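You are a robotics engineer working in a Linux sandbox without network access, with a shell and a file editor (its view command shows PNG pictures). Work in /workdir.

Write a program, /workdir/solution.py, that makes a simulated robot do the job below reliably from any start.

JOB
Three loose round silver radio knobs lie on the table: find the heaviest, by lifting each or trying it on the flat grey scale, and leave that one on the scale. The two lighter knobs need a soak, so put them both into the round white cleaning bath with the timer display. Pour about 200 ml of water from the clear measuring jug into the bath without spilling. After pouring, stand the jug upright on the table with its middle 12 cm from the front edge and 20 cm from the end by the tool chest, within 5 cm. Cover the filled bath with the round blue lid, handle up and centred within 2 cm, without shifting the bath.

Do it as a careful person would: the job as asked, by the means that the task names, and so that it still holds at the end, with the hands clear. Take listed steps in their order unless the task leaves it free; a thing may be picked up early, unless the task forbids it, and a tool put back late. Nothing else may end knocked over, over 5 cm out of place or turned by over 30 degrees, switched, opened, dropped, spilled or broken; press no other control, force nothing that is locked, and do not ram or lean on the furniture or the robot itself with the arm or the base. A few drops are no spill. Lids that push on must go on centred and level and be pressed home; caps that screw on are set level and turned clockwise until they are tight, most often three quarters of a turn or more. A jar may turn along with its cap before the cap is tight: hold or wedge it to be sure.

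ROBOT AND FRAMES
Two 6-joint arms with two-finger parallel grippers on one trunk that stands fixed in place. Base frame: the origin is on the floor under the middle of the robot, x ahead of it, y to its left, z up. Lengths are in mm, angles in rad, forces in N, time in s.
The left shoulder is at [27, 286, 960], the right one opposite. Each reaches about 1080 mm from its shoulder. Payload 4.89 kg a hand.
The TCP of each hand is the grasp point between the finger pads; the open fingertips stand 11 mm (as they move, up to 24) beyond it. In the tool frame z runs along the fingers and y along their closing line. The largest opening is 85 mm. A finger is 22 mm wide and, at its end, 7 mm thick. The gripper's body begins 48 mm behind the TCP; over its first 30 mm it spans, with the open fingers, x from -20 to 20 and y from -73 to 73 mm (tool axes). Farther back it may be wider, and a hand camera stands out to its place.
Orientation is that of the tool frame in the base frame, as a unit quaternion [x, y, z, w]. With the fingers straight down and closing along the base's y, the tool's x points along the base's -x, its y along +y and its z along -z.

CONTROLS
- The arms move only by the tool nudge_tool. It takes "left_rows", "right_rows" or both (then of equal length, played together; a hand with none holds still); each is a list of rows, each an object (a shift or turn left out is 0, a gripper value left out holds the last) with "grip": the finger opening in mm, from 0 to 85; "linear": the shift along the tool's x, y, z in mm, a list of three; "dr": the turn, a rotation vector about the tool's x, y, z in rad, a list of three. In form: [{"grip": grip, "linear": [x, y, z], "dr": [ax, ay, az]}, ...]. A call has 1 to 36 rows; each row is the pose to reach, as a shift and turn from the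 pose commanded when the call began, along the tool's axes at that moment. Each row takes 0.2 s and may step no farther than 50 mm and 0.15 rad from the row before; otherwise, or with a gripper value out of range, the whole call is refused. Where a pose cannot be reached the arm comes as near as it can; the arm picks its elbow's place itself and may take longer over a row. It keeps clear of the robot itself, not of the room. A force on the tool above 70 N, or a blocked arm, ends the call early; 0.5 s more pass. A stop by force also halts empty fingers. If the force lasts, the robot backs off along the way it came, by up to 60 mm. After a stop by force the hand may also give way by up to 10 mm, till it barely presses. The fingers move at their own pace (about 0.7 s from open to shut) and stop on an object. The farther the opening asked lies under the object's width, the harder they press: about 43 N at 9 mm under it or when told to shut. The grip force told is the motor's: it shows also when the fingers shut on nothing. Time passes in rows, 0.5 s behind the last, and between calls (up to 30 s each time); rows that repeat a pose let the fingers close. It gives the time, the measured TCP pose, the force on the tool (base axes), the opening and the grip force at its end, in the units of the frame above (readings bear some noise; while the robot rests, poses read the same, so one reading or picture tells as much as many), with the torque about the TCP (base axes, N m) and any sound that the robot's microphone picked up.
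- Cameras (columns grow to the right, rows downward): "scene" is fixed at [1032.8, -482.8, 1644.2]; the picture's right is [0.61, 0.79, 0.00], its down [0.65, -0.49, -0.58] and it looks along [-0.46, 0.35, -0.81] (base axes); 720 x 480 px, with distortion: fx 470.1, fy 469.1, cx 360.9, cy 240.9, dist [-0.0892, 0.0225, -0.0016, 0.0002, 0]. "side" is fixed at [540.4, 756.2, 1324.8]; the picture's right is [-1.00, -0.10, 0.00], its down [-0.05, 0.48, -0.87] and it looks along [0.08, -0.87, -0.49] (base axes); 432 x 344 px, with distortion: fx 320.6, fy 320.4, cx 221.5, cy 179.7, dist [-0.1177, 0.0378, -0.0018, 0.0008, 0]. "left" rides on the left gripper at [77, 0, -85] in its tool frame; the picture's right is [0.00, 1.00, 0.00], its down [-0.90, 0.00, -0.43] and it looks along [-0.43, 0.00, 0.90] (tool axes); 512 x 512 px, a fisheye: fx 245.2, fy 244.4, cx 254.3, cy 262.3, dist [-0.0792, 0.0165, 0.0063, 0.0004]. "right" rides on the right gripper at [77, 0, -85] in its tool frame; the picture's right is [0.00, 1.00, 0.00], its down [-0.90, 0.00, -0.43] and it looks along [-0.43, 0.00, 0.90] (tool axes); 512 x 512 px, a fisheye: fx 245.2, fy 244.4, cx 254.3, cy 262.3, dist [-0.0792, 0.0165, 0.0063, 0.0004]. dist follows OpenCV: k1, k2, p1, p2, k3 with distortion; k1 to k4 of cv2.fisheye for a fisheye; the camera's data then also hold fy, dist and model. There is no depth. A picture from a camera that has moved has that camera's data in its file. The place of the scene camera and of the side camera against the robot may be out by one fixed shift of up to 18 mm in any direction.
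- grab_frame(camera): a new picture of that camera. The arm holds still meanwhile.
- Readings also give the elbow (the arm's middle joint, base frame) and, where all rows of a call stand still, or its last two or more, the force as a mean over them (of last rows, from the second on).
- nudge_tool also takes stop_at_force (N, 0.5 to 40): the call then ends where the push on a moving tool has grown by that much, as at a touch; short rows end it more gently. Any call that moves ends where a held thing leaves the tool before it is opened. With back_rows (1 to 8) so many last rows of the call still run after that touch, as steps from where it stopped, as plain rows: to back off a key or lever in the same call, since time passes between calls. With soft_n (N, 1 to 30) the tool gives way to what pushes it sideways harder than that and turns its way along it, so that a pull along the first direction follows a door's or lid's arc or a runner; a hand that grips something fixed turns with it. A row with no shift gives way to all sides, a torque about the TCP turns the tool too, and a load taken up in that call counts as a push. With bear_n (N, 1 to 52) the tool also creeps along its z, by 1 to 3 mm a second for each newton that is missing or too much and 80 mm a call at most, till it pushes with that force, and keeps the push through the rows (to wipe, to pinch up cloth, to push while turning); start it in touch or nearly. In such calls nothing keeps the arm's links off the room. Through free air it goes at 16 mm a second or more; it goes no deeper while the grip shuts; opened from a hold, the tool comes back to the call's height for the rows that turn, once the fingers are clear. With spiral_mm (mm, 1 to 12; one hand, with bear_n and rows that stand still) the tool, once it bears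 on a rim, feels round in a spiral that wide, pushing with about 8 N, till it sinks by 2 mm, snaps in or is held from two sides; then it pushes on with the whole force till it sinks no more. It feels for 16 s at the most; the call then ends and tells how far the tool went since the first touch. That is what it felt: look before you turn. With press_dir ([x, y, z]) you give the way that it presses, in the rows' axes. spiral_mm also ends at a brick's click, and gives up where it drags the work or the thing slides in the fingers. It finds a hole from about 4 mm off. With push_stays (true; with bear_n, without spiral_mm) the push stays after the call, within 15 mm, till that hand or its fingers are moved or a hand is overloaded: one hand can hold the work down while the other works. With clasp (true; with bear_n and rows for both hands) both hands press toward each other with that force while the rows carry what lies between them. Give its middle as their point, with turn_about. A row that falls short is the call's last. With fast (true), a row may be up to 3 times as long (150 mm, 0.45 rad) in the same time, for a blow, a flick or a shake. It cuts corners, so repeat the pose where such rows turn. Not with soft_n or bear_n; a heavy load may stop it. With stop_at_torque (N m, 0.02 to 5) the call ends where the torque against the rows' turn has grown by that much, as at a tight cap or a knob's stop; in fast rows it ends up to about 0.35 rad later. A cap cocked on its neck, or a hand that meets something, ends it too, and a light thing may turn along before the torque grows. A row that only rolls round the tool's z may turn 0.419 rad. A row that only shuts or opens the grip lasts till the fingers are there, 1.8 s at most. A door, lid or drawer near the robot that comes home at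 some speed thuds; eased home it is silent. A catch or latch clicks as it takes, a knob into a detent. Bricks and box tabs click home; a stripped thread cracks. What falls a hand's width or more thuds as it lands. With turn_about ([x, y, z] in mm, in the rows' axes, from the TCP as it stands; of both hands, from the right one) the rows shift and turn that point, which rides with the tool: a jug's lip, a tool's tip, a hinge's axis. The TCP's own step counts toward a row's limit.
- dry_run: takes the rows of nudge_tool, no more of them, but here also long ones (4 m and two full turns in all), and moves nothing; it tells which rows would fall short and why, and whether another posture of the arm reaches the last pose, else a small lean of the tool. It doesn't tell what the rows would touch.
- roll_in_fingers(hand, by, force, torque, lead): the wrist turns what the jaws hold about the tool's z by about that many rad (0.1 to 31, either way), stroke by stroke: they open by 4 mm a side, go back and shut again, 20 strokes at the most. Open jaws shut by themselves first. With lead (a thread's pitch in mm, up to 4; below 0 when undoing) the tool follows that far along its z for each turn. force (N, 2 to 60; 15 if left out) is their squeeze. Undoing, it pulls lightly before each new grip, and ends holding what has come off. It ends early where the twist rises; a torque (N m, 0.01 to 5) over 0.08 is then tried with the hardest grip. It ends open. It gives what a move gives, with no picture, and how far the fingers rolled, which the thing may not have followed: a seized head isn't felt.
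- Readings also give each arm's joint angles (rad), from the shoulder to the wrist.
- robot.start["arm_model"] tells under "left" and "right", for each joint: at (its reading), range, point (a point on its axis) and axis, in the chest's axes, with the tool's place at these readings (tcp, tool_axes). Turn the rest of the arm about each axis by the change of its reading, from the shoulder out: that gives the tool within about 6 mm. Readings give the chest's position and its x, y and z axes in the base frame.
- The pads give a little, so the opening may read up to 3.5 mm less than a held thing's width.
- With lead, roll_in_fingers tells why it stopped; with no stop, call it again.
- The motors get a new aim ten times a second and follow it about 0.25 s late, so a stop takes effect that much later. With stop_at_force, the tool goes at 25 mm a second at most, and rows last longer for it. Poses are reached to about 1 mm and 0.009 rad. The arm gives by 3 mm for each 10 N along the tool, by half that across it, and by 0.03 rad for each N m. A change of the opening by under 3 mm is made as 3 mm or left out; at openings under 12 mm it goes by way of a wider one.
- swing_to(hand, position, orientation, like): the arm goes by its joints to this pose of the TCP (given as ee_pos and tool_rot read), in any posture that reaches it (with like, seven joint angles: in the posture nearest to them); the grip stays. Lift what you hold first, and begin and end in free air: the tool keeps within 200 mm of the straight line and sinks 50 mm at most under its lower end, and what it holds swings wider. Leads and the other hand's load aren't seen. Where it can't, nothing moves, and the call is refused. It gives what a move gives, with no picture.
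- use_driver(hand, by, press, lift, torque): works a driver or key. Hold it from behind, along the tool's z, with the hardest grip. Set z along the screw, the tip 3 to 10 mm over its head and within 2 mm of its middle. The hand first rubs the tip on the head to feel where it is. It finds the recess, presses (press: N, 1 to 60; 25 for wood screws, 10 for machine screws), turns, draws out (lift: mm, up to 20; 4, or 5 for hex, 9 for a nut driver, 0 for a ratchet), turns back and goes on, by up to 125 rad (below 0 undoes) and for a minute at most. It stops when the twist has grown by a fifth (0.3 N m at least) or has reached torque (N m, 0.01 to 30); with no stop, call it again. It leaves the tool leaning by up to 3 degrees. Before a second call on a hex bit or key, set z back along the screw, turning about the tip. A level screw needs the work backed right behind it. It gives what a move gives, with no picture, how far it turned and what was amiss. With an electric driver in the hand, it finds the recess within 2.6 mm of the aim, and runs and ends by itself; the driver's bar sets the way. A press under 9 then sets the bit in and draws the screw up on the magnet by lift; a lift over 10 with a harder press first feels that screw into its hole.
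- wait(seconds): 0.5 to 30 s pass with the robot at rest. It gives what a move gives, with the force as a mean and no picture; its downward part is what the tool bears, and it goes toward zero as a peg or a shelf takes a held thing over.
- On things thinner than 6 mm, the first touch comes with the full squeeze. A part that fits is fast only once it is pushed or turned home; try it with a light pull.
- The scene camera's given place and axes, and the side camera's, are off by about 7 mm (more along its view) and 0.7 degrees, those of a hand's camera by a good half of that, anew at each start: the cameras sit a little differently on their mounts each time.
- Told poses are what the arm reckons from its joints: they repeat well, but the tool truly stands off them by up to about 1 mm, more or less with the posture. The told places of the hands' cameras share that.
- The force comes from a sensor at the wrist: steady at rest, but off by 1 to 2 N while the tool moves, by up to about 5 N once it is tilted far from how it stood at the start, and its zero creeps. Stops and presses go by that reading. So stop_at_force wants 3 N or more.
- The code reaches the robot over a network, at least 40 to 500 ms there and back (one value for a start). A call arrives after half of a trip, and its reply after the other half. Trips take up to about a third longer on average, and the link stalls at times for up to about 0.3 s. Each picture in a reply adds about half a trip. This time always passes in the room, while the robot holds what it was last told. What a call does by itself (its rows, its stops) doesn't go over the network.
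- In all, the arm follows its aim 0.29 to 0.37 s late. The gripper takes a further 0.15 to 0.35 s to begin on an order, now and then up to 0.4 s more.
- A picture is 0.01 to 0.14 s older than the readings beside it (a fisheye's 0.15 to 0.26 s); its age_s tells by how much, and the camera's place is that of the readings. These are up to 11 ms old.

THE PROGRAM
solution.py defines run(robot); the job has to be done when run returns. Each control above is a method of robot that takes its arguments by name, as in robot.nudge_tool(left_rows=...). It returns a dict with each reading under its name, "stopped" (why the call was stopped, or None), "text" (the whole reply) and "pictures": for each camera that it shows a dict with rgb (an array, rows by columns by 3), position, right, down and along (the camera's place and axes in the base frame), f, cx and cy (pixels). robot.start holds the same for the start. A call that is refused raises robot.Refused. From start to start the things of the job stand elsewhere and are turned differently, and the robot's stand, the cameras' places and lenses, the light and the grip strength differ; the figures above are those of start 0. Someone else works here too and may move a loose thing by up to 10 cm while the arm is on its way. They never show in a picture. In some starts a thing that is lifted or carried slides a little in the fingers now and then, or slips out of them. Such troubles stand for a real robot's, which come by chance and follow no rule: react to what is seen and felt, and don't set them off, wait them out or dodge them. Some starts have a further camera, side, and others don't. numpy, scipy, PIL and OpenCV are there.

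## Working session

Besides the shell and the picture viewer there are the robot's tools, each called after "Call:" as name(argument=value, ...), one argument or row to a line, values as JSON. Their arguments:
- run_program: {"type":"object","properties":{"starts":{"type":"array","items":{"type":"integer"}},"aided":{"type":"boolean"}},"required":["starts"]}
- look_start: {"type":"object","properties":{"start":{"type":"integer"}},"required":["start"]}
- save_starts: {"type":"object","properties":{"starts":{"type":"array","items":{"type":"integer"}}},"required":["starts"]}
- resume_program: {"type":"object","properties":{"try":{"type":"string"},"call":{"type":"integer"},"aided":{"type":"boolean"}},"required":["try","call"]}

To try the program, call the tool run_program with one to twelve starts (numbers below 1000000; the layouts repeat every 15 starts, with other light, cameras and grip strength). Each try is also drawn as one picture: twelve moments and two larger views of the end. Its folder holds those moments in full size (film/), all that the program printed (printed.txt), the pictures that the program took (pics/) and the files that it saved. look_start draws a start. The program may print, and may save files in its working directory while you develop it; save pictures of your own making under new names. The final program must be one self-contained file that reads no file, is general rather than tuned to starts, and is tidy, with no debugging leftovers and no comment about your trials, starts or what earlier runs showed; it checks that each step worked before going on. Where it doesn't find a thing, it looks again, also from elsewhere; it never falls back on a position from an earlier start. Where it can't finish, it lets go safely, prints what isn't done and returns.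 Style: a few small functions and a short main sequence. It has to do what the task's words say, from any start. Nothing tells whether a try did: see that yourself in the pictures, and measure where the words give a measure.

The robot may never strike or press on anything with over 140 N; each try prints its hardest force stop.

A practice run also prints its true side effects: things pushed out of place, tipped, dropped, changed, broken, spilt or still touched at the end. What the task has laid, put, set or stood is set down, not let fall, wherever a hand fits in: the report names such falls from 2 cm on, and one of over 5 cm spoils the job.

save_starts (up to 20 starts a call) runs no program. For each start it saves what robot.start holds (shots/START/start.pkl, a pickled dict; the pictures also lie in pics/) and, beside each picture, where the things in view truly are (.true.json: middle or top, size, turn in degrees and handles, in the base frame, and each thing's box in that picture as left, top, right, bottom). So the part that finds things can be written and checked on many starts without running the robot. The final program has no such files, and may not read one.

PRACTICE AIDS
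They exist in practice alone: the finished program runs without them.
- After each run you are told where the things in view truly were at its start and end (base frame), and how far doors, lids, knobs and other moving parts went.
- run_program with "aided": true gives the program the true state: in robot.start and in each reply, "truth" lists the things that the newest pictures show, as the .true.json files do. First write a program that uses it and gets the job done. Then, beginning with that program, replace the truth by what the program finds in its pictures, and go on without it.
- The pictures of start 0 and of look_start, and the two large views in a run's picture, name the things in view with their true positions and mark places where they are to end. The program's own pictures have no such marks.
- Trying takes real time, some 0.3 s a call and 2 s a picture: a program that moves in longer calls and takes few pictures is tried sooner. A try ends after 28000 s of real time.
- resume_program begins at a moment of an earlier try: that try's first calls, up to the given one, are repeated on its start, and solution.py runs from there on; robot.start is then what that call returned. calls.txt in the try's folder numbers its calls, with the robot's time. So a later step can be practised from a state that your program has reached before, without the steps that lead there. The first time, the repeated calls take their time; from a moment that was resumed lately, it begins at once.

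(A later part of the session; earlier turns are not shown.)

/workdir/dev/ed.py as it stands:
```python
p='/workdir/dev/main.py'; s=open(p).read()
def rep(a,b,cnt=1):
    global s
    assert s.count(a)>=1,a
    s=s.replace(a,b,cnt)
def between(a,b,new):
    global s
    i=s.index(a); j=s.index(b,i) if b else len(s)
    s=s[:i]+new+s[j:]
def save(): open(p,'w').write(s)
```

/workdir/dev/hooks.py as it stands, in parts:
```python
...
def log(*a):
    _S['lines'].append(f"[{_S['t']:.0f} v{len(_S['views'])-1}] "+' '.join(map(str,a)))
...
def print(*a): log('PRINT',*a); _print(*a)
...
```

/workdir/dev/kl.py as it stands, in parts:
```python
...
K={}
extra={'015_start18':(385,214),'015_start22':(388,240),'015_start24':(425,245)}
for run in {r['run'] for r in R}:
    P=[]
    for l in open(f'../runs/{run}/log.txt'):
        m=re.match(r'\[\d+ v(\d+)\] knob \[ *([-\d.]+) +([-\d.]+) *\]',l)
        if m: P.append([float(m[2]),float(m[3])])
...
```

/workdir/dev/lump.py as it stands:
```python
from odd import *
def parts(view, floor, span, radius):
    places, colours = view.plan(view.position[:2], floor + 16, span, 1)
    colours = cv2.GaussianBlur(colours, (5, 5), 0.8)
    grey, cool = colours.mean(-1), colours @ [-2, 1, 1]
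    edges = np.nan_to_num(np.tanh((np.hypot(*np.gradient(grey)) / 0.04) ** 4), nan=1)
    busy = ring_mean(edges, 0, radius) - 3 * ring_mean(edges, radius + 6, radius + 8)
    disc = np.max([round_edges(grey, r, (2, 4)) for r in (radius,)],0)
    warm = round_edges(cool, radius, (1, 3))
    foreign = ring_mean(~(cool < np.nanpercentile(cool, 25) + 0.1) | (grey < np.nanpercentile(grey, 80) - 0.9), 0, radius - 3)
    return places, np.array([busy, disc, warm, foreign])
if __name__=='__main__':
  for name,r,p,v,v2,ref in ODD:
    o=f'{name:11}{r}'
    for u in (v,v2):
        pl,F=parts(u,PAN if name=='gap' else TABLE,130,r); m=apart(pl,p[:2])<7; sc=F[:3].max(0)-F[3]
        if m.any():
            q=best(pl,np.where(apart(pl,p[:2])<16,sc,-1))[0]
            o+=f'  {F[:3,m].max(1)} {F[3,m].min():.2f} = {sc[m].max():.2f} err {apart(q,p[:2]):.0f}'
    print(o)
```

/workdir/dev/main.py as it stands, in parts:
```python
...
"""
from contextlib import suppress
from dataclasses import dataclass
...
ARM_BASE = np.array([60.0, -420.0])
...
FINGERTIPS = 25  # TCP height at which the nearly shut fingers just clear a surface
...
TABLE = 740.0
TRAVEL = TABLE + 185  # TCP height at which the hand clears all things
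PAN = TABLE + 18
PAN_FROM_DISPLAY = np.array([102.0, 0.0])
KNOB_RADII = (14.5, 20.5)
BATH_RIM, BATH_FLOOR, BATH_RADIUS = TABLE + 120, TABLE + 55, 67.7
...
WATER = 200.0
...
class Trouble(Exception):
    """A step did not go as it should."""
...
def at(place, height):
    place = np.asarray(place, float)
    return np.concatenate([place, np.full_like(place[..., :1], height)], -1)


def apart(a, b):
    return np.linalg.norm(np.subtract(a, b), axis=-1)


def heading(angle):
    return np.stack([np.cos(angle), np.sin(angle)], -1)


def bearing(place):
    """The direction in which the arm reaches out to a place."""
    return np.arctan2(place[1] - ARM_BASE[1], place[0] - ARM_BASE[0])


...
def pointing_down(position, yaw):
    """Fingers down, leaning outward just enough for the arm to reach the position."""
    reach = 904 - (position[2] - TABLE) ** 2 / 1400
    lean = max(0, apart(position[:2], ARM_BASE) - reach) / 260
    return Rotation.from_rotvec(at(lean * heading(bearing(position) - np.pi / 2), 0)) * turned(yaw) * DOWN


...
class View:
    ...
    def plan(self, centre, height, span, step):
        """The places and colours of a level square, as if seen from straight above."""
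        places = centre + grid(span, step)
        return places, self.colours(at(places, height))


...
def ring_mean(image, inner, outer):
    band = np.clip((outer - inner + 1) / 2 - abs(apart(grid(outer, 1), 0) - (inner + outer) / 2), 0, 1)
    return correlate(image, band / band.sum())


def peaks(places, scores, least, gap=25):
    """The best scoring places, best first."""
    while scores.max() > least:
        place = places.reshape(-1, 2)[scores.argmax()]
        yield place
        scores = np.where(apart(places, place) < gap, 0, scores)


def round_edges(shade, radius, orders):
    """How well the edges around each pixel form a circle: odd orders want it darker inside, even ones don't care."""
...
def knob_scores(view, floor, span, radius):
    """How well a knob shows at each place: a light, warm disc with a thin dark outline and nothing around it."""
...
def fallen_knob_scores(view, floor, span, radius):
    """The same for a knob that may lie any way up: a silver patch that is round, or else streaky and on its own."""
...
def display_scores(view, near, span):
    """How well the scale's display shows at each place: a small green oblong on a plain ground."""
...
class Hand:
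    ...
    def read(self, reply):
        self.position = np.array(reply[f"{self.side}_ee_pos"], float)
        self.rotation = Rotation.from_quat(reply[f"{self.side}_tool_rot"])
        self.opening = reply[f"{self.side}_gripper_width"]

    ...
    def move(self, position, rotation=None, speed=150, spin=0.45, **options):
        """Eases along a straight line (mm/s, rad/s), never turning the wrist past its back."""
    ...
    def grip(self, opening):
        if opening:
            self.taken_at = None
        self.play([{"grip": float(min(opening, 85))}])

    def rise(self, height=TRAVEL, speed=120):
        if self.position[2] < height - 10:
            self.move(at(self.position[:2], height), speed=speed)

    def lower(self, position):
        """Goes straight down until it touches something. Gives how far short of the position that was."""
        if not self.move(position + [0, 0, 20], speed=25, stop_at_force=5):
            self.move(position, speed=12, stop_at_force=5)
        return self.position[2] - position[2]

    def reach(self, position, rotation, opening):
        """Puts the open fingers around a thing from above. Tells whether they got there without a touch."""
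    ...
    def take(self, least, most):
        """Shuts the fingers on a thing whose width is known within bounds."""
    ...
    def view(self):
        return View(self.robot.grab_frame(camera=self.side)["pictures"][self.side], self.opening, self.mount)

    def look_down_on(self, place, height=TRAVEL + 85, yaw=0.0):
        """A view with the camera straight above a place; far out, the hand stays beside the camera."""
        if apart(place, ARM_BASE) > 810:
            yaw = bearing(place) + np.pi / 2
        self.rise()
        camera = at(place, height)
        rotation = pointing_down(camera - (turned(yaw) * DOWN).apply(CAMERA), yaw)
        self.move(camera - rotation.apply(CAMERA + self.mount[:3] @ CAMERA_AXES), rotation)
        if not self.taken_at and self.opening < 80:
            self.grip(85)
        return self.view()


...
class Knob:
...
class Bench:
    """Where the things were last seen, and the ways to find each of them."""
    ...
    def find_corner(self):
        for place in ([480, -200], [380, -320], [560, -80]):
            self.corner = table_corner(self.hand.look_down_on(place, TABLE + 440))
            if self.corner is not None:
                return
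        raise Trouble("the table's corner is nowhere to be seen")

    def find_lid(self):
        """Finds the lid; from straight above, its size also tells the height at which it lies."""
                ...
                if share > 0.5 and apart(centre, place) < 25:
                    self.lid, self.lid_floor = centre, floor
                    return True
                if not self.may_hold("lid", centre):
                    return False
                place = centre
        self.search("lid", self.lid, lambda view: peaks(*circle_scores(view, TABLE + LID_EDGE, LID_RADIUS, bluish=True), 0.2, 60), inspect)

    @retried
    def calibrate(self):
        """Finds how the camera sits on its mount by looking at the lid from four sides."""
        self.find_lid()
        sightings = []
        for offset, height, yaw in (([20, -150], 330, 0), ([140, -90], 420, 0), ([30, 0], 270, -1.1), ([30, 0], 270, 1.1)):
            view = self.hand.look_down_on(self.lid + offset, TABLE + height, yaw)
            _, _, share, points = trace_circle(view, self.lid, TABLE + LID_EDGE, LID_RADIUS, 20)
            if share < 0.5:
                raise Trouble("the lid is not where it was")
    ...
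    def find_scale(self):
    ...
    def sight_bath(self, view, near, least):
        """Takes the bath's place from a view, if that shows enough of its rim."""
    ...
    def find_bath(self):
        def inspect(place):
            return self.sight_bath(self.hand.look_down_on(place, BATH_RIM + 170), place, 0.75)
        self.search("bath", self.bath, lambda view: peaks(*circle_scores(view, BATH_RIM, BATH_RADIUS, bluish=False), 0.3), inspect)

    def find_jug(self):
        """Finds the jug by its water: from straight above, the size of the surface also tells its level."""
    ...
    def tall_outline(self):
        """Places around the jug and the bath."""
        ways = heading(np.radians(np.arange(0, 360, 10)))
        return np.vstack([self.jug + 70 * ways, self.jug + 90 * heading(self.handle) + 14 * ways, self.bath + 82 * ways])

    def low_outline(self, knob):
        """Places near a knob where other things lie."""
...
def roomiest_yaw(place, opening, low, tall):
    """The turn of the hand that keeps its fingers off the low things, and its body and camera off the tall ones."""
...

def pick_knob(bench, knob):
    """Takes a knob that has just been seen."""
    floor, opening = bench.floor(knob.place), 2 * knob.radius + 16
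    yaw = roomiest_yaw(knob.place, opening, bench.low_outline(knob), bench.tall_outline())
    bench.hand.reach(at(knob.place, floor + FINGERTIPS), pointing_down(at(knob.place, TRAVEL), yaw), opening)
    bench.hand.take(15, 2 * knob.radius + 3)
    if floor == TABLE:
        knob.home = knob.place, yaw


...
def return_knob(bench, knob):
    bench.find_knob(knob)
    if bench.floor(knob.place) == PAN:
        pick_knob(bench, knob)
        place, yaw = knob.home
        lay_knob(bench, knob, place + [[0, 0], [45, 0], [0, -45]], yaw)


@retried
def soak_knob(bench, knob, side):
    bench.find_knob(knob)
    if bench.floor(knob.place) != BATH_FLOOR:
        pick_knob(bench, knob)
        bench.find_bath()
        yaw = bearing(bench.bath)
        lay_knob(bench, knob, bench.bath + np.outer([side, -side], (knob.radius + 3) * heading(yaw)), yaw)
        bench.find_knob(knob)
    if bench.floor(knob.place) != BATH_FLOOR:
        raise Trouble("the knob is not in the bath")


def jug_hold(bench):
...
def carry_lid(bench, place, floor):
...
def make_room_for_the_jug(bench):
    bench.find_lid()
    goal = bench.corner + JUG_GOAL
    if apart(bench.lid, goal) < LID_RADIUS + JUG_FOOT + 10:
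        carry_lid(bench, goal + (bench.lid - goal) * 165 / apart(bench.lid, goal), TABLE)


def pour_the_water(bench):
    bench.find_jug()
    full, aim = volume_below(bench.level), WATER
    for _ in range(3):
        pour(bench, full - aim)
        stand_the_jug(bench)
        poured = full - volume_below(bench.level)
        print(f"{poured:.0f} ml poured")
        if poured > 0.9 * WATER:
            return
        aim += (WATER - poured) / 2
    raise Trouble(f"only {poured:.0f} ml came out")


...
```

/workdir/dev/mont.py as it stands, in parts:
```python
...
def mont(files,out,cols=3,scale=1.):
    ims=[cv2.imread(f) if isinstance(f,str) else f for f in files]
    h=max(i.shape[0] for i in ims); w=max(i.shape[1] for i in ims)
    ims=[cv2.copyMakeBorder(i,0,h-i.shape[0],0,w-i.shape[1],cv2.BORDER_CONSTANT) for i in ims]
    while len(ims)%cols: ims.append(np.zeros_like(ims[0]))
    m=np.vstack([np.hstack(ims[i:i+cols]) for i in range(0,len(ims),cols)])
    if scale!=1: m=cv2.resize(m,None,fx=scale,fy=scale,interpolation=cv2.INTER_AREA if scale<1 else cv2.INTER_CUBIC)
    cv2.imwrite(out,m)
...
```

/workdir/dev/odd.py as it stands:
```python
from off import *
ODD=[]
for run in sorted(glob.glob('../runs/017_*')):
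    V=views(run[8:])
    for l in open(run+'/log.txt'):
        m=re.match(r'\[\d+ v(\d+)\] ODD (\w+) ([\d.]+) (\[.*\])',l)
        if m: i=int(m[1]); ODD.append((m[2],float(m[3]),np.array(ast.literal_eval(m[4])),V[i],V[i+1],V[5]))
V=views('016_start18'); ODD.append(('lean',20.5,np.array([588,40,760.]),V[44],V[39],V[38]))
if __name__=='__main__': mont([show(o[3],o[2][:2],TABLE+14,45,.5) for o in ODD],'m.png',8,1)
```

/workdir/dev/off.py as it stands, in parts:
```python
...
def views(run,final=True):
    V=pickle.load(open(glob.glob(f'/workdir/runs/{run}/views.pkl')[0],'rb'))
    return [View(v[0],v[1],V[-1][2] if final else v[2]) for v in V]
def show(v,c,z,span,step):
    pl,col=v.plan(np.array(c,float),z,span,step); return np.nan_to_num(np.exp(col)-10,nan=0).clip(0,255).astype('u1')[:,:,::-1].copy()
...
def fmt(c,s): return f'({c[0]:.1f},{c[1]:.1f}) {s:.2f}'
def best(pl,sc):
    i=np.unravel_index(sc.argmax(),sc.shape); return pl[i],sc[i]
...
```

View /workdir/runs/018_start46/film.png

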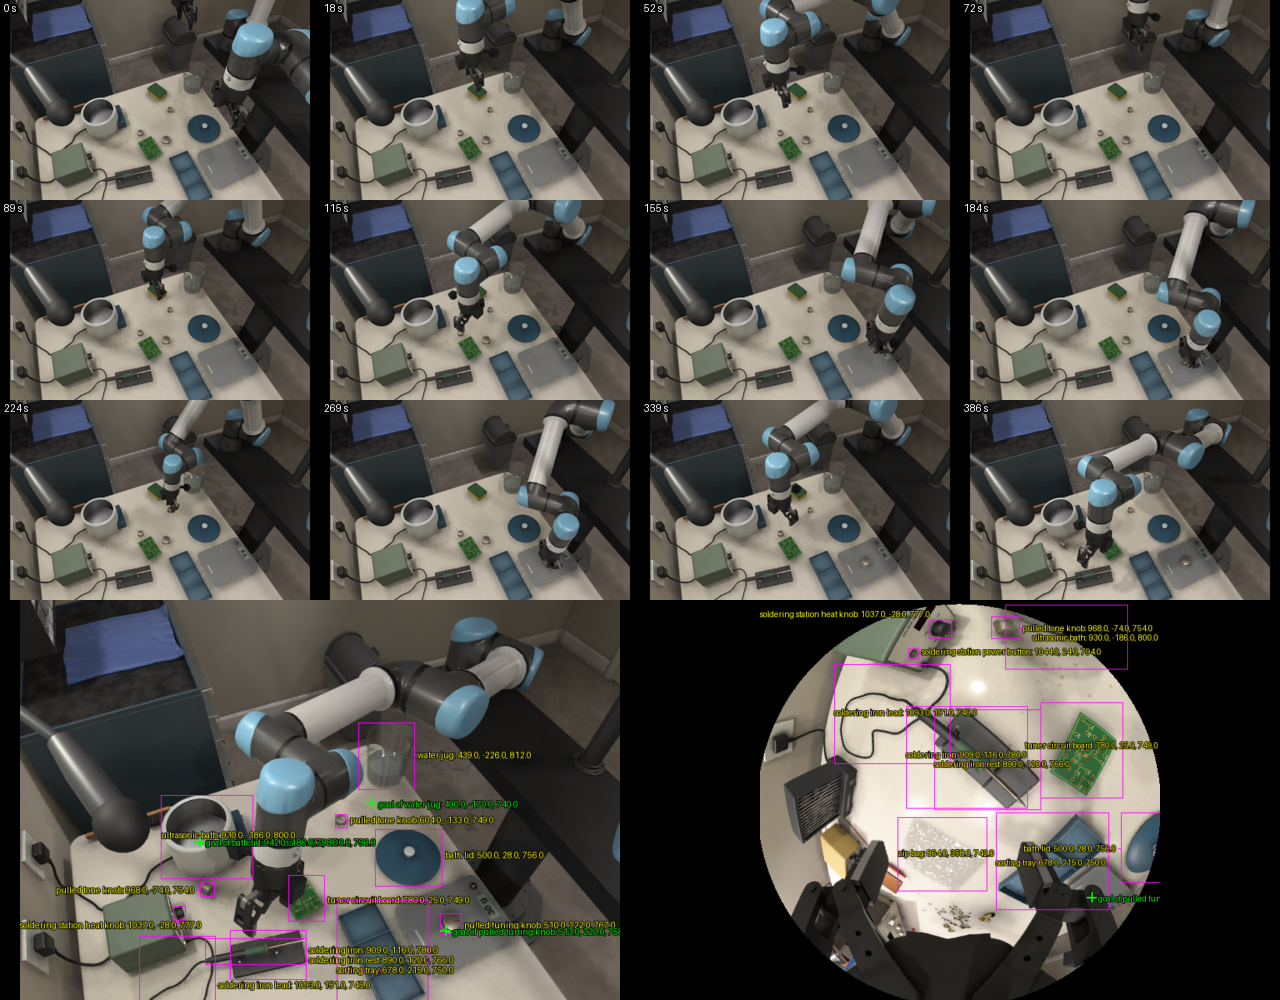

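```bash
cd /workdir/dev && cat > e.py <<'EOF'
from ed import *
rep('''        """A view with the camera straight above a place; far out, the hand stays beside the camera."""
        if apart(place, ARM_BASE) > 810:
            yaw = bearing(place) + np.pi / 2
        self.rise()
        camera = at(place, height)
''','''        """A view from as straight above a place as the arm reaches; far out, the hand stays beside the camera."""
        if apart(place, ARM_BASE) > 810:
            yaw = bearing(place) + np.pi / 2
        self.rise()
        camera = at(ARM_BASE + min(apart(place, ARM_BASE), 912) * heading(bearing(place)), height)
''')
between('def pick_knob(','@retried\ndef weigh_knob','''@contextmanager
def knob_in_hand(bench, knob):
    """Takes a knob that has just been seen, and notes the place should it slip out."""
    floor, opening = bench.floor(knob.place), 2 * knob.radius + 16
    yaw = roomiest_yaw(knob.place, opening, bench.low_outline(knob), bench.tall_outline())
    bench.hand.reach(at(knob.place, floor + FINGERTIPS), pointing_down(at(knob.place, TRAVEL), yaw), opening)
    bench.hand.take(15, 2 * knob.radius + 3)
    if floor == TABLE:
        knob.home = knob.place, yaw
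    try:
        yield
    except Slip:
        knob.place, knob.fallen = bench.hand.position[:2], True
        raise


def carry_knob(bench, place, yaw):
    """Brings the held knob over a place, no higher than the things on the way call for."""
    way = np.linspace(bench.hand.position[:2], place, 12)
    height = TABLE + 80 if apart(way[:, None], bench.tall_outline()).min() > 115 else TRAVEL - 10
    bench.hand.rise(height)
    bench.hand.move(at(place, height), pointing_down(at(place, TRAVEL), yaw))


def lay_knob(bench, knob, spots, yaw):
    """Sets the held knob down on the first of the spots that is free."""
    hand = bench.hand
    for spot in spots:
        carry_knob(bench, spot, yaw)
        if hand.lower(at(spot, bench.floor(spot) + FINGERTIPS)) < 12:
            hand.grip(hand.opening + (8 if bench.floor(spot) == BATH_FLOOR else 16))
            knob.place = spot
            return
    raise Trouble("there is no room for the knob")


''')
rep('''    pick_knob(bench, knob)
    lay_knob(bench, knob, [bench.display + PAN_FROM_DISPLAY], 0)
''','''    with knob_in_hand(bench, knob):
        lay_knob(bench, knob, [bench.display + PAN_FROM_DISPLAY], 0)
''')
rep('''        pick_knob(bench, knob)
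        place, yaw = knob.home
        lay_knob(bench, knob, place + [[0, 0], [45, 0], [0, -45]], yaw)
''','''        place, yaw = knob.home
        with knob_in_hand(bench, knob):
            lay_knob(bench, knob, place + [[0, 0], [45, 0], [0, -45]], yaw)
''')
rep('''        pick_knob(bench, knob)
        bench.find_bath()
        yaw = bearing(bench.bath)
        lay_knob(bench, knob, bench.bath + np.outer([side, -side], (knob.radius + 3) * heading(yaw)), yaw)
''','''        yaw = bearing(bench.bath)
        with knob_in_hand(bench, knob):
            carry_knob(bench, bench.bath, yaw)
            if not bench.sight_bath(bench.hand.view(), bench.bath, 0.4):
                bench.find_bath()
            lay_knob(bench, knob, bench.bath + np.outer([side, -side], (knob.radius + 3) * heading(yaw)), yaw)
''')
rep('from contextlib import suppress','from contextlib import contextmanager, suppress')
rep('poured > 0.9 * WATER','poured > 0.92 * WATER')
save()
EOF
python3 e.py; ls; grep -l arm_model *.py
cat > t.py <<'EOF'
from off import *
V=views('018_start46')
ims=[]
for i in (44,45,46,47):
    v=V[i]; print(i,v.position.round())
    for f in (knob_scores,fallen_knob_scores):
        pl,sc=f(v,TABLE,300,14.5); m=apart(pl,[968,-74])<12; print('  ',f.__name__,fmt(*best(pl,np.where(m,sc,-1))))
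    ims.append(show(v,[950,-74],TABLE+14,130,1))
mont(ims,'m.png',4,1)
EOF
python3 t.py
```

```text
build.sh
common.py
e.py
e1.py
e2.py
e3.py
e4.py
e5.py
ed.py
g.py
glyphs.pkl
hooks.py
jugdata.pkl
k2.py
k3.py
kin.py
kl.pkl
kl.py
kn.pkl
kn.py
ks.py
lib0.py
lump.py
m.png
m2.png
main.py
main_008.py
main_009.py
main_017.py
mont.py
odd.py
off.py
r.png
scene0.png
scene1.png
scene2.png
scene3.png
t.py
t1.py
t10.py
t11.py
t12.py
t13.py
t14.py
t15.py
t2.py
t3.py
t4.py
t5.py
t6.py
t7.py
t8.py
t9.py
u1.py
u2.py
v1.py
v2.py
v3.py
vis.py
x1.py
x2.py
x3.py
x4.py
kin.py
44 [ 792.  -61. 1010.]
   knob_scores (966.6,-74.9) 0.53
   fallen_knob_scores (966.6,-74.9) 0.53
45 [ 850. -165. 1110.]
   knob_scores (965.0,-67.4) 0.38
   fallen_knob_scores (968.0,-68.4) 0.42
46 [ 792.  -61. 1010.]
   knob_scores (967.4,-75.4) 0.50
   fallen_knob_scores (967.4,-75.4) 0.50
47 [ 792.  -61. 1011.]
   knob_scores (966.5,-74.8) 0.46
   fallen_knob_scores (966.5,-74.8) 0.46
```

View /workdir/dev/m.png

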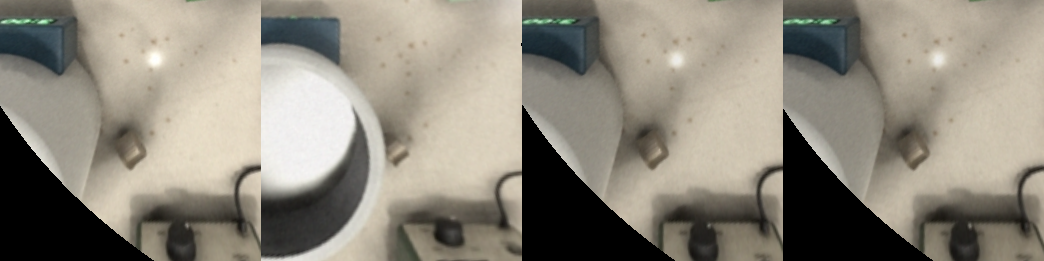

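```bash
cd /workdir && cat > dev/x5.py <<'EOF'

def run(robot):
    hand=Hand(robot,'right'); bench=Bench(hand)
    bench.find_corner(); bench.calibrate(); bench.find_scale(); bench.find_bath(); bench.find_jug(); bench.handle=0.25
    k=Knob(np.array([858.7,-81.7]),14.5,fallen=True); k2=Knob(np.array([604.,-133]),14.5)
    bench.knobs=[k,k2]
    soak_knob(bench,k,1); soak_knob(bench,k2,-1)
    # lid in the way of the jug
    bench.find_lid(); carry_lid(bench,bench.corner+[170,290],TABLE)
    make_room_for_the_jug(bench)
    hand.rise()
EOF
cat dev/main.py dev/x5.py dev/hooks.py > solution.py
```

```text
(no output)
```

Call:
resume_program(
  try="018_start46",
  call=157,
)

```text
start 46: the program crashed; ended at 705 s after 149 calls; force stops 0; side effects: none; picture: runs/019_start46/film.png
truly, at the start (base frame, mm): pulled tuning knob middle [696.0, 16.0, 749.0], turned 162.0 degrees; parts scale pan top [513.0, 220.0, 758.0], turned -90.0 degrees; pulled tone knob middle [791.0, -67.0, 749.0], turned -44.0 degrees; ultrasonic bath middle [930.0, -186.0, 800.0], turned -90.0 degrees; pulled tone knob middle [604.0, -135.0, 749.0], turned -53.0 degrees; water jug middle [439.0, -226.0, 812.0], turned 14.0 degrees; table end top [480.0, -180.0, 740.0], turned -90.0 degrees; bath lid middle [500.0, 28.0, 756.0], turned 3.0 degrees; parts scale middle [495.0, 220.0, 749.0], turned -90.0 degrees; sorting tray middle [678.0, 215.0, 750.0], turned -90.0 degrees; parts scale tare button middle [409.0, 165.0, 759.0], slid to -0.0 (shut 0.0, open 2.0); sponge middle [620.0, -270.0, 756.0]; tuner circuit board middle [780.0, 25.0, 749.0], turned -82.0 degrees
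truly, at the end (base frame, mm): pulled tuning knob middle [510.0, 222.0, 767.0], turned 163.0 degrees; parts scale pan top [513.0, 220.0, 758.0], turned -90.0 degrees; pulled tone knob middle [968.0, -74.0, 754.0], turned 38.0 degrees; ultrasonic bath middle [930.0, -186.0, 800.0], turned -90.0 degrees; pulled tone knob middle [604.0, -133.0, 749.0], turned -52.0 degrees; water jug middle [439.0, -226.0, 812.0], turned 14.0 degrees; table end top [480.0, -180.0, 740.0], turned -90.0 degrees; bath lid middle [500.0, 28.0, 756.0], turned 3.0 degrees; sponge middle [620.0, -270.0, 756.0]; bath start button middle [837.0, -221.0, 774.0], slid to -0.0 (shut 0.0, open 2.0); tuner circuit board middle [780.0, 25.0, 749.0], turned -82.0 degrees
truly, parts that move: parts scale tare button slides from 0 (shut) to 2 (open) mm: -0 at the start, -0 to -0 on the way, -0 at the end; soldering station heat knob turns from 0 (shut) to 270 (open) degrees: 0 at the start, 0 to 0 on the way, 0 at the end; dial cord pulley turns from 0 (shut) to 360 (open) degrees: 0 at the start, 0 to 0 on the way, 0 at the end; dial cord pulley turns from 0 (shut) to 360 (open) degrees: 0 at the start, 0 to 0 on the way, 0 at the end; dial cord pulley turns from 0 (shut) to 360 (open) degrees: -0 at the start, -0 to -0 on the way, -0 at the end; bath start button slides from 0 (shut) to 2 (open) mm: -0 at the start, -0 to -0 on the way, -0 at the end; soldering station power button slides from 0 (shut) to 2 (open) mm: -0 at the start, -0 to -0 on the way, -0 at the end
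soak_knob: the knob is nowhere to be seen; trying again
soak_knob: the knob is nowhere to be seen; trying again
soak_knob: the knob is nowhere to be seen; trying again
Traceback (most recent call last):
  File "solution.py", line 969, in run
    try: _run(_Robot(robot))
         ~~~~^^^^^^^^^^^^^^^
  File "solution.py", line 930, in run
    soak_knob(bench,k,1); soak_knob(bench,k2,-1)
    ~~~~~~~~~^^^^^^^^^^^
  File "solution.py", line 433, in trying
    return step(bench, *arguments)
  File "solution.py", line 712, in soak_knob
    bench.find_knob(knob)
    ~~~~~~~~~~~~~~~^^^^^^
  File "solution.py", line 604, in find_knob
    self.search("knob", knob.place, suggest, lambda place: self.inspect_knob(knob, place))
    ~~~~~~~~~~~^^^^^^^^^^^^^^^^^^^^^^^^^^^^^^^^^^^^^^^^^^^^^^^^^^^^^^^^^^^^^^^^^^^^^^^^^^^
  File "solution.py", line 470, in search
    raise Trouble(f"the {name} is nowhere to be seen")
<run_path>.Trouble: the knob is nowhere to be seen
```

```bash
cd /workdir && cut -c1-200 runs/019_start46/log.txt | head -40; cd dev; cat > t.py <<'EOF'
from off import *
V=views('019_start46')
ims=[]
for i in range(12,22):
    v=V[i]
    if apart(v.position[:2],[968,-74])>250: continue
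    print(i,v.position.round())
    for f in (knob_scores,fallen_knob_scores):
        pl,sc=f(v,TABLE,130 if v.position[2]<1050 else 300,14.5); m=apart(pl,[968,-74])<12; print('  ',f.__name__,fmt(*best(pl,np.where(m,sc,-1))))
    ims.append(show(v,[950,-74],TABLE+14,100,.6))
mont(ims,'m.png',4,1)
EOF
python3 t.py
```

```text
[371 v1] suggest lid (130, 130) [[133.0, 401.0]]
[375 v2] lid [497.5  23.5] 746.1 0.89 0.65
[394 v6] mount [ 4.7 -2.   6. ] [ 0.26 -0.22  0.16] 0.48
[398 v7] suggest scale (150, 450) [[43.0, 595.0], [430.0, 426.0]]
[401 v8] scale (array([408.96825419, 220.96044262]), 30)
[404 v9] suggest bath (150, 450) []
[410 v10] suggest bath (370, 500) []
[417 v11] suggest bath (330, 330) []
[421 v12] suggest bath (130, 130) [[51.0, 147.0]]
[423 v13] bath [ 427.3 -228.7] 69.7 0.72
[429 v14] suggest bath (480, 200) [[578.0, 190.0]]
[431 v15] bath [ 941.7 -184.8] 68.3 1.0
[434 v16] suggest jug (480, 200) []
[441 v17] suggest jug (330, 330) [[177.0, 379.0]]
[444 v18] jug [538.7   4.2] -10.0 0.5 -94
[451 v19] suggest jug (370, 500) [[175.0, 416.0]]
[458 v20] jug [528.6  36.3] 24.3 0.43 161
[463 v21] suggest jug (300, 60) [[65.0, 144.0]]
[468 v22] jug [ 424.7 -227.4] 53.4 0.99 394
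[469 v23] jug [ 424.9 -227.5] 53.5 0.97 395
[475 v24] knob [967.1 -75. ] 740.0 [0.43]
[486 v27] suggest knob (130, 130) []
[491 v28] suggest knob (300, 60) []
[496 v29] suggest knob (330, 330) [[603.0, 299.0]]
[509 v31] suggest knob (150, 450) [[254.0, 153.0], [149.0, 595.0]]
[524 v34] suggest knob (480, 200) [[604.0, 305.0]]
[532 v36] suggest knob (370, 500) []
[532 v36] PRINT soak_knob: the knob is nowhere to be seen; trying again
[536 v37] knob [967.8 -76. ] 740.0 [0.46]
[545 v40] suggest knob (370, 500) []
[552 v41] suggest knob (150, 450) [[256.0, 152.0], [435.0, 402.0]]
[570 v44] suggest knob (330, 330) [[604.0, 300.0]]
[579 v46] suggest knob (480, 200) [[604.0, 306.0]]
[589 v48] suggest knob (130, 130) []
[594 v49] suggest knob (300, 60) []
[594 v49] PRINT soak_knob: the knob is nowhere to be seen; trying again
[598 v50] knob [966.5 -75. ] 740.0 [0.46]
[611 v53] suggest knob (300, 60) []
[615 v54] suggest knob (480, 200) [[604.0, 305.0]]
[624 v56] suggest knob (330, 330) [[604.0, 300.0]]
14 [ 847. -173. 1109.]
   knob_scores (970.7,-63.5) 0.28
   fallen_knob_scores (968.7,-68.5) 0.61
15 [ 942. -183. 1031.]
   knob_scores (967.9,-69.2) 0.20
   fallen_knob_scores (967.9,-69.2) 0.20
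16 [ 844. -172. 1111.]
   knob_scores (970.9,-73.2) 0.33
   fallen_knob_scores (967.9,-69.2) 0.55
```

View /workdir/dev/m.png

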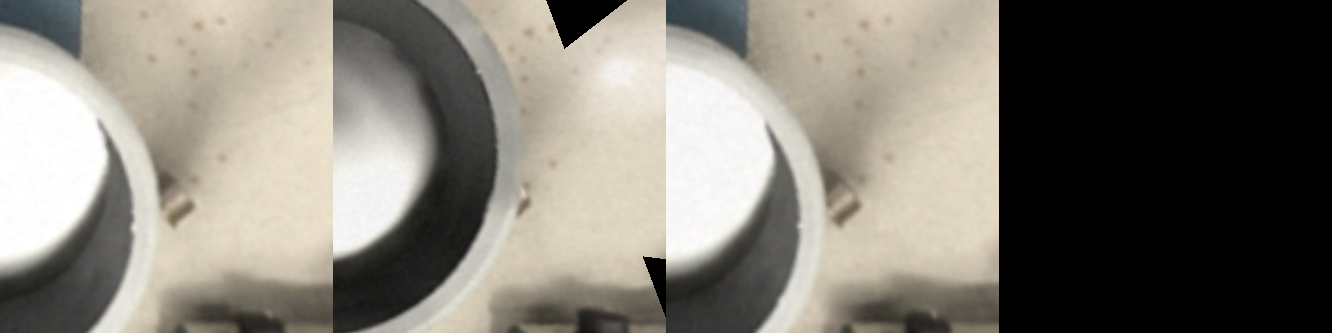

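```bash
cd /workdir/dev; cat > t.py <<'EOF'
from lump import *
V=views('019_start46')
ims=[]
for i in (24,25,29,30,35,38):
    v=V[i]
    print(i,v.position.round())
    for f in (knob_scores,fallen_knob_scores):
        pl,sc=f(v,TABLE,130 if v.position[2]<1050 else 300,14.5); m=apart(pl,[968,-74])<12; print('  ',f.__name__,fmt(*best(pl,np.where(m,sc,-1))))
    pl,F=parts(v,TABLE,130 if v.position[2]<1050 else 300,14.5); m=apart(pl,[968,-74])<5; print('   ',F[:3,m].max(1),F[3,m].min())
    ims.append(show(v,[960,-74],TABLE+14,60,.5))
mont(ims,'m.png',6,1)
EOF
python3 t.py
```

```text
24 [ 859.  -80. 1011.]
   knob_scores (967.1,-75.0) 0.43
   fallen_knob_scores (967.1,-75.0) 0.43
    [-0.01  0.13  0.27] -2.220446049250313e-16
25 [ 913.  -95. 1010.]
   knob_scores (968.7,-73.9) 0.30
   fallen_knob_scores (968.7,-73.9) 0.30
    [0.11 0.05 0.21] 0.002258226741105318
29 [ 695.  -43. 1111.]
   knob_scores (968.3,-74.8) 0.64
   fallen_knob_scores (968.3,-74.8) 0.64
    [0.15 0.31 0.37] -1.1102230246251565e-16
30 [ 914.  -95. 1011.]
   knob_scores (965.7,-67.9) 0.26
   fallen_knob_scores (965.7,-67.9) 0.26
    [-0.    0.09  0.21] 0.008326632902026176
35 [ 912.  -90. 1011.]
   knob_scores (968.6,-74.2) 0.29
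   fallen_knob_scores (968.6,-74.2) 0.29
    [0.05 0.05 0.2 ] 0.017795095220208168
38 [ 913.  -95. 1010.]
   knob_scores (968.4,-73.4) 0.30
   fallen_knob_scores (968.4,-73.4) 0.30
    [0.21 0.05 0.19] 0.005440989509224892
```

View /workdir/dev/m.png

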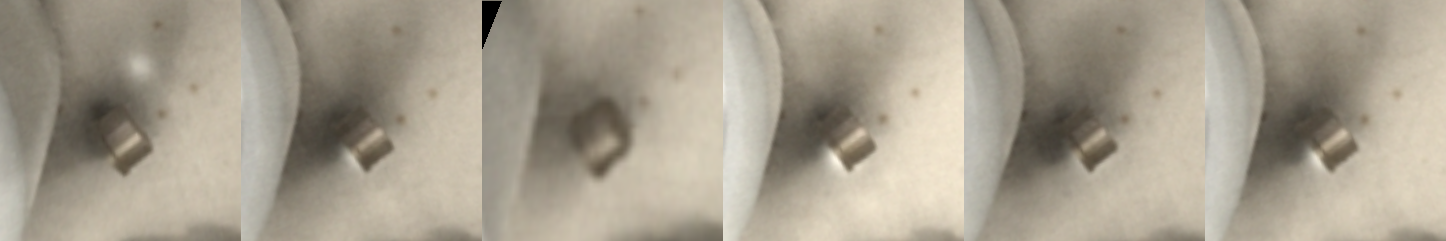

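```bash
cd /workdir/dev; cat > side.py <<'EOF'
from odd import *
SIDE=[]
for i in (1,2,8,11,13,15,16):
    n,r,p,v,v2,_=ODD[i]
    SIDE+= [(f'{n}{i}',r,p[:2],u) for u in (v,v2) if abs(u.position[:2]-p[:2]).max()<150]
V=views('019_start46'); SIDE+=[('bath',14.5,np.array([968,-74.]),V[i]) for i in (24,25,30,35)]
if __name__=='__main__':
    rows=[[],[],[],[]]
    for n,r,p,v in SIDE:
        pl,c=v.plan(p,TABLE+16,40,1); c0=c; c=cv2.GaussianBlur(c,(5,5),.8); g=c.mean(-1); cool=cv2.GaussianBlur(c@[-1,0,1],(7,7),1.2)
        band=abs(g-cv2.GaussianBlur(g,(9,9),2))
        u=lambda a:cv2.cvtColor(np.uint8(np.nan_to_num(a).clip(0,255)),cv2.COLOR_GRAY2BGR)
        rows[0].append(show(v,p,TABLE+16,40,1)); rows[1].append(u(255*np.tanh((band/.02)**2))); rows[2].append(u(100-1200*(cool-np.nanmedian(cool))))
        rows[3].append(u(1500*cv2.morphologyEx(np.nan_to_num(cool),cv2.MORPH_BLACKHAT,cv2.getStructuringElement(cv2.MORPH_ELLIPSE,(29,29)))))
    mont(sum(rows,[]),'m.png',len(SIDE),1)
EOF
python3 side.py
```

```text
(no output)
```

View /workdir/dev/m.png

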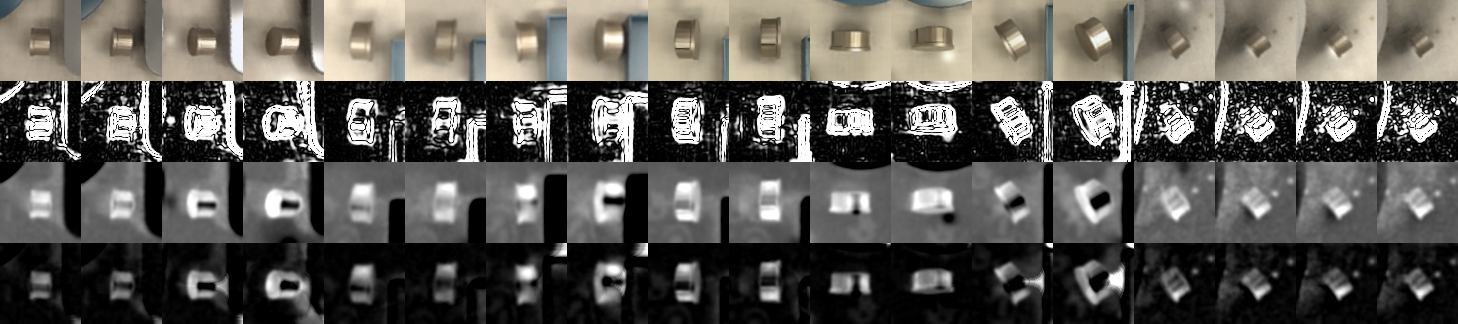

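```bash
cd /workdir/dev; cat > t.py <<'EOF'
from side import *
def warm_scores(view,floor,span,radius):
    places, colours = view.plan(view.position[:2], floor + 16, span, 1)
    colours = cv2.GaussianBlur(colours, (5, 5), 0.8)
    grey, cool = colours.mean(-1), colours @ [-2, 1, 1]
    warmth = np.nanpercentile(cool, 25) - cool
    silver = (abs(warmth-0.15) < 0.25) & (grey > np.nanpercentile(grey, 80) - 1.1)
    warm = np.nan_to_num(np.clip(warmth/0.05-0.4,0,1),nan=1)
    edges = np.nan_to_num(np.tanh((np.hypot(*np.gradient(grey)) / 0.04) ** 4), nan=1)
    a = ring_mean(warm, 0, radius) - 1.5*ring_mean(warm, radius + 5, radius + 10)
    b = ring_mean(edges, 0, radius) - 1.5*ring_mean(edges, radius + 6, radius + 8)
    f = ring_mean(~silver, 0, radius - 3)
    return places, (a+b)/2-f, a,b,f
for n,r,p,v in SIDE:
    pl,sc,*F=warm_scores(v,TABLE,130,r); q,s=best(pl,np.where(apart(pl,p)<14,sc,-9)); m=apart(pl,q)<.1
    print(f'{n:13}{s:.2f} err {apart(q,p):.0f}',np.array([x[m][0] for x in F]))
N=[]
for run in ('016_start18','016_start22','016_start25','015_start24','016_start41','019_start46','018_start48','018_start53','018_start50'):
    K=[[float(m[1]),float(m[2])] for m in re.finditer(r'\] knob \[ *([-\d.]+) +([-\d.]+) *\]',open(f'../runs/{run}/log.txt').read())]+[[588,40],[425,245]]
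    if '019' in run: K+=[[510,222],[604,-133]]
    seen=set(); c=tc(int(run.split('t')[-1]))
    for i,v in enumerate(views(run,False)[:50]):
        key=tuple((v.position/30).round())
        if i<7 or v.position[2]<1000 or key in seen or v.opening<60: continue
        seen.add(key)
        for r in KNOB_RADII:
            pl,sc,*F=warm_scores(v,TABLE,170,r)
            for p in peaks(pl,sc,.22):
                if apart(K,p).min()>25 and min(p-c)>5: N.append((sc[apart(pl,p)<.1][0],0,r,(p-c).round(),show(v,p,TABLE+16,47,1)))
N.sort(key=lambda n:-n[0]); print(len(N))
U=[]
for n in N:
    if sum(apart(n[3],u[3])<25 for u in U)<1: U.append(n)
for n in U: cv2.putText(n[4],f'{n[0]:.2f} {n[1]} {n[2]:.0f}',(1,10),0,.36,(0,0,255),1); cv2.putText(n[4],f'{n[3][0]:.0f},{n[3][1]:.0f}',(1,90),0,.36,(0,0,255),1)
mont([n[4] for n in U[:48]],'m.png',12,1)
EOF
python3 t.py
```

```text
scaleedge1   0.66 err 2 [0.79 0.53 0.  ]
scaleedge1   0.52 err 3 [0.8  0.24 0.  ]
lidedge2     0.43 err 3 [0.66 0.4  0.1 ]
lidedge2     0.37 err 13 [0.43 0.31 0.  ]
traycorner8  0.55 err 0 [0.61 0.5  0.  ]
traycorner8  0.41 err 4 [0.7  0.12 0.  ]
traywall11   0.43 err 1 [0.55 0.32 0.  ]
traywall11   0.28 err 1 [0.58 0.2  0.11]
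traycorner13 0.58 err 3 [0.6  0.56 0.  ]
traycorner13 0.46 err 7 [ 0.57  0.36 -0.  ]
lidedge15    0.52 err 1 [0.56 0.52 0.02]
lidedge15    0.57 err 2 [0.68 0.45 0.  ]
traywall16   0.37 err 1 [0.39 0.51 0.08]
traywall16   0.25 err 6 [0.47 0.31 0.14]
bath         0.54 err 1 [0.81 0.27 0.  ]
bath         0.49 err 3 [0.57 0.42 0.  ]
bath         0.46 err 4 [0.59 0.32 0.  ]
bath         0.46 err 5 [0.54 0.39 0.  ]
46
```

View /workdir/dev/m.png

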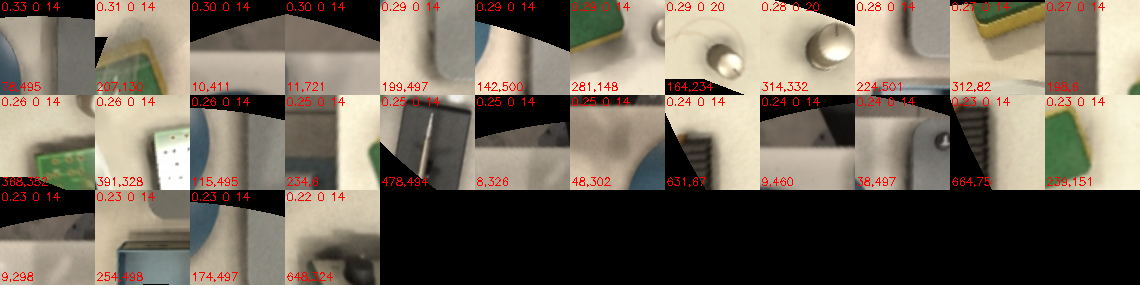

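```bash
cd /workdir/dev && cat > e.py <<'EOF'
from ed import *
between('def fallen_knob_scores(','def display_scores(','''def fallen_knob_scores(view, floor, span, radius):
    """The same for a knob that may lie any way up: a silver disc, or a streaky patch that is warmer than the table."""
    places, upright = knob_scores(view, floor, span, radius)
    colours = cv2.GaussianBlur(view.colours(at(places, floor + 16)), (5, 5), 0.8)
    grey, warmth = colours.mean(-1), colours @ [2, -1, -1]
    warmth -= np.nanpercentile(warmth, 75)
    marks = np.nan_to_num(np.clip(20 * warmth - 0.4, 0, 1) + np.tanh((np.hypot(*np.gradient(grey)) / 0.04) ** 4), nan=2)
    patch = 0.5 * ring_mean(marks, 0, radius) - 0.75 * ring_mean(marks, radius + 5, radius + 9)
    shaped = np.max([patch, round_edges(grey, radius, (2, 4)), round_edges(-warmth, radius, (1, 3))], 0)
    silver = (abs(warmth - 0.15) < 0.25) & (grey > np.nanpercentile(grey, 80) - 1.1)
    return places, np.maximum(upright, shaped + 0.07 - ring_mean(~silver, 0, radius - 3))


''')
save()
EOF
python3 e.py; cat > t2.py <<'EOF'
from side import *
for n,r,p,v in SIDE+[(o[0],o[1],o[2][:2],o[3]) for o in ODD]:
    pl,sc=fallen_knob_scores(v,PAN if n=='gap' else TABLE,130,r); q,s=best(pl,np.where(apart(pl,p)<14,sc,-9))
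    print(f'{n} {s:.2f}/{apart(q,p):.0f}',end=' | ')
EOF
python3 t2.py; cd ..; cat dev/main.py dev/x5.py dev/hooks.py > solution.py
```

```text
scaleedge1 0.72/3 | scaleedge1 0.62/2 | lidedge2 0.50/2 | lidedge2 0.44/13 | traycorner8 0.62/1 | traycorner8 0.47/4 | traywall11 0.50/1 | traywall11 0.38/1 | traycorner13 0.64/3 | traycorner13 0.52/7 | lidedge15 0.59/1 | lidedge15 0.63/1 | traywall16 0.44/1 | traywall16 0.30/5 | bath 0.60/1 | bath 0.56/4 | bath 0.52/3 | bath 0.53/5 | traycorner 0.50/1 | scaleedge 0.72/3 | lidedge 0.50/2 | traywall 0.49/1 | onlid 0.60/1 | board 0.41/2 | intray 0.77/1 | gap 0.78/1 | traycorner 0.62/1 | scaleedge 0.48/1 | lidedge 0.57/4 | traywall 0.50/1 | onlid 0.50/4 | traycorner 0.64/3 | scaleedge 0.54/1 | lidedge 0.59/1 | traywall 0.44/1 | onlid 0.60/1 | board 0.42/2 | intray 0.62/0 | lean 0.65/2 | 
```

Call:
resume_program(
  try="018_start46",
  call=157,
)

```text
start 46: the program ran to its end; ended at 727 s after 141 calls; force stops 0; side effects: none; picture: runs/020_start46/film.png
truly, at the start (base frame, mm): pulled tuning knob middle [696.0, 16.0, 749.0], turned 162.0 degrees; parts scale pan top [513.0, 220.0, 758.0], turned -90.0 degrees; pulled tone knob middle [791.0, -67.0, 749.0], turned -44.0 degrees; ultrasonic bath middle [930.0, -186.0, 800.0], turned -90.0 degrees; pulled tone knob middle [604.0, -135.0, 749.0], turned -53.0 degrees; water jug middle [439.0, -226.0, 812.0], turned 14.0 degrees; table end top [480.0, -180.0, 740.0], turned -90.0 degrees; bath lid middle [500.0, 28.0, 756.0], turned 3.0 degrees; parts scale middle [495.0, 220.0, 749.0], turned -90.0 degrees; sorting tray middle [678.0, 215.0, 750.0], turned -90.0 degrees; parts scale tare button middle [409.0, 165.0, 759.0], slid to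 -0.0 (shut 0.0, open 2.0); sponge middle [620.0, -270.0, 756.0]; tuner circuit board middle [780.0, 25.0, 749.0], turned -82.0 degrees
truly, at the end (base frame, mm): pulled tuning knob middle [510.0, 222.0, 767.0], turned 163.0 degrees; parts scale pan top [513.0, 220.0, 758.0], turned -90.0 degrees; pulled tone knob middle [962.0, -179.0, 804.0], turned -122.0 degrees; ultrasonic bath middle [930.0, -186.0, 800.0], turned -90.0 degrees; pulled tone knob middle [926.0, -190.0, 804.0], turned -37.0 degrees; water jug middle [439.0, -226.0, 812.0], turned 14.0 degrees; table end top [480.0, -180.0, 740.0], turned -90.0 degrees; bath lid middle [564.0, -30.0, 756.0], turned 10.0 degrees; tuner circuit board middle [780.0, 25.0, 749.0], turned -82.0 degrees; sponge middle [620.0, -270.0, 756.0]; sorting tray middle [678.0, 215.0, 750.0], turned -90.0 degrees; parts scale middle [495.0, 220.0, 749.0], turned -90.0 degrees; soldering iron rest middle [890.0, 120.0, 766.0], turned -10.0 degrees; parts scale tare button middle [409.0, 165.0, 759.0], slid to -0.0 (shut 0.0, open 2.0); soldering iron middle [909.0, 116.0, 780.0], turned -10.0 degrees; soldering station heat knob middle [1037.0, -28.0, 777.0], turned to 0.0 degrees (shut 0.0, open 270.0)
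truly, parts that move: parts scale tare button slides from 0 (shut) to 2 (open) mm: -0 at the start, -0 to -0 on the way, -0 at the end; soldering station heat knob turns from 0 (shut) to 270 (open) degrees: 0 at the start, 0 to 0 on the way, 0 at the end; soldering station power button slides from 0 (shut) to 2 (open) mm: -0 at the start, -0 to -0 on the way, -0 at the end; bath start button slides from 0 (shut) to 2 (open) mm: -0 at the start, -0 to -0 on the way, -0 at the end; dial cord pulley turns from 0 (shut) to 360 (open) degrees: 0 at the start, 0 to 0 on the way, 0 at the end; dial cord pulley turns from 0 (shut) to 360 (open) degrees: 0 at the start, 0 to 0 on the way, 0 at the end; dial cord pulley turns from 0 (shut) to 360 (open) degrees: -0 at the start, -0 to -0 on the way, -0 at the end
carry_lid: the held thing slipped out; trying again
```

```bash
cd /workdir && cut -c1-220 runs/020_start46/log.txt | tail -n +21
```

```text
[489 v25] knob [ 568.8 -202.2] 740.0 [0.66]
[491 v26] knob [ 570.3 -199.5] 740.0 [0.67]
[526 v28] bath [ 941.9 -184.6] 68.0 1.0
[538 v28] STOP stopped in row 10 (right hand): the force on the tool changed by as much as was asked; the [958.8, -179.9, 825.2] [-0.6, -0.3, 0.1]
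[548 v29] knob [ 961.6 -177. ] 795.0 [1.02]
[554 v30] knob [ 604.7 -130.7] 740.0 [0.67]
[582 v32] bath [ 941.9 -184.8] 67.9 1.0
[604 v33] knob [ 924.9 -187.7] 795.0 [1.]
[610 v34] lid [499.7  28.8] 739.4 0.88 0.66
[614 v35] lid [499.7  28.8] 739.7 0.87 0.64
[632 v35] lid held [499.2  28.8 782.7] tilt 0.34 w 25.6 gf 20.2 f [-0.4, -1.5, 0.4] tq [0.18, -0.02, 0.0] []
[634 v35] STOP stopped in row 8 (right hand): the held thing left the tool; the commanded pose is now the [499.5, 28.9, 944.5] [0.0, -1.1, -0.2]
[634 v35] PRINT carry_lid: the held thing slipped out; trying again
[638 v36] lid [497.6  24.7] 739.6 0.89 0.64
[656 v36] lid held [497.5  24.7 782.3] tilt 0.26 w 25.6 gf 21.0 f [0.0, -1.0, 0.0] tq [0.07, -0.01, -0.01] []
[673 v36] lid down [535.1 -84.6 782.8] tilt 0.26 w 45.6 gf 0.1 f [0.1, -0.5, -0.1] tq [0.04, 0.05, -0.01] []
[678 v37] lid [535.1 -83. ] 739.6 0.9 0.63
[683 v38] lid [535.  -82.9] 739.8 0.92 0.63
[687 v39] lid [535.2 -83. ] 739.8 0.92 0.62
[705 v39] lid held [535.4 -83.3 782.8] tilt 0.36 w 25.6 gf 21.0 f [0.6, -1.7, 0.3] tq [0.19, 0.1, -0.03] []
[720 v39] STOP stopped in row 8 (right hand): the force on the tool changed by as much as was asked; the  [564.4, -28.8, 790.4] [0.5, -1.3, 0.1]
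[721 v39] lid down [564.1 -29.8 789.9] tilt 0.32 w 45.6 gf 0.1 f [0.2, -1.3, -0.1] tq [0.15, 0.05, -0.02] []
[727 v40] lid [564.1 -29.3] 739.6 0.95 0.64
[727 v40] end
```

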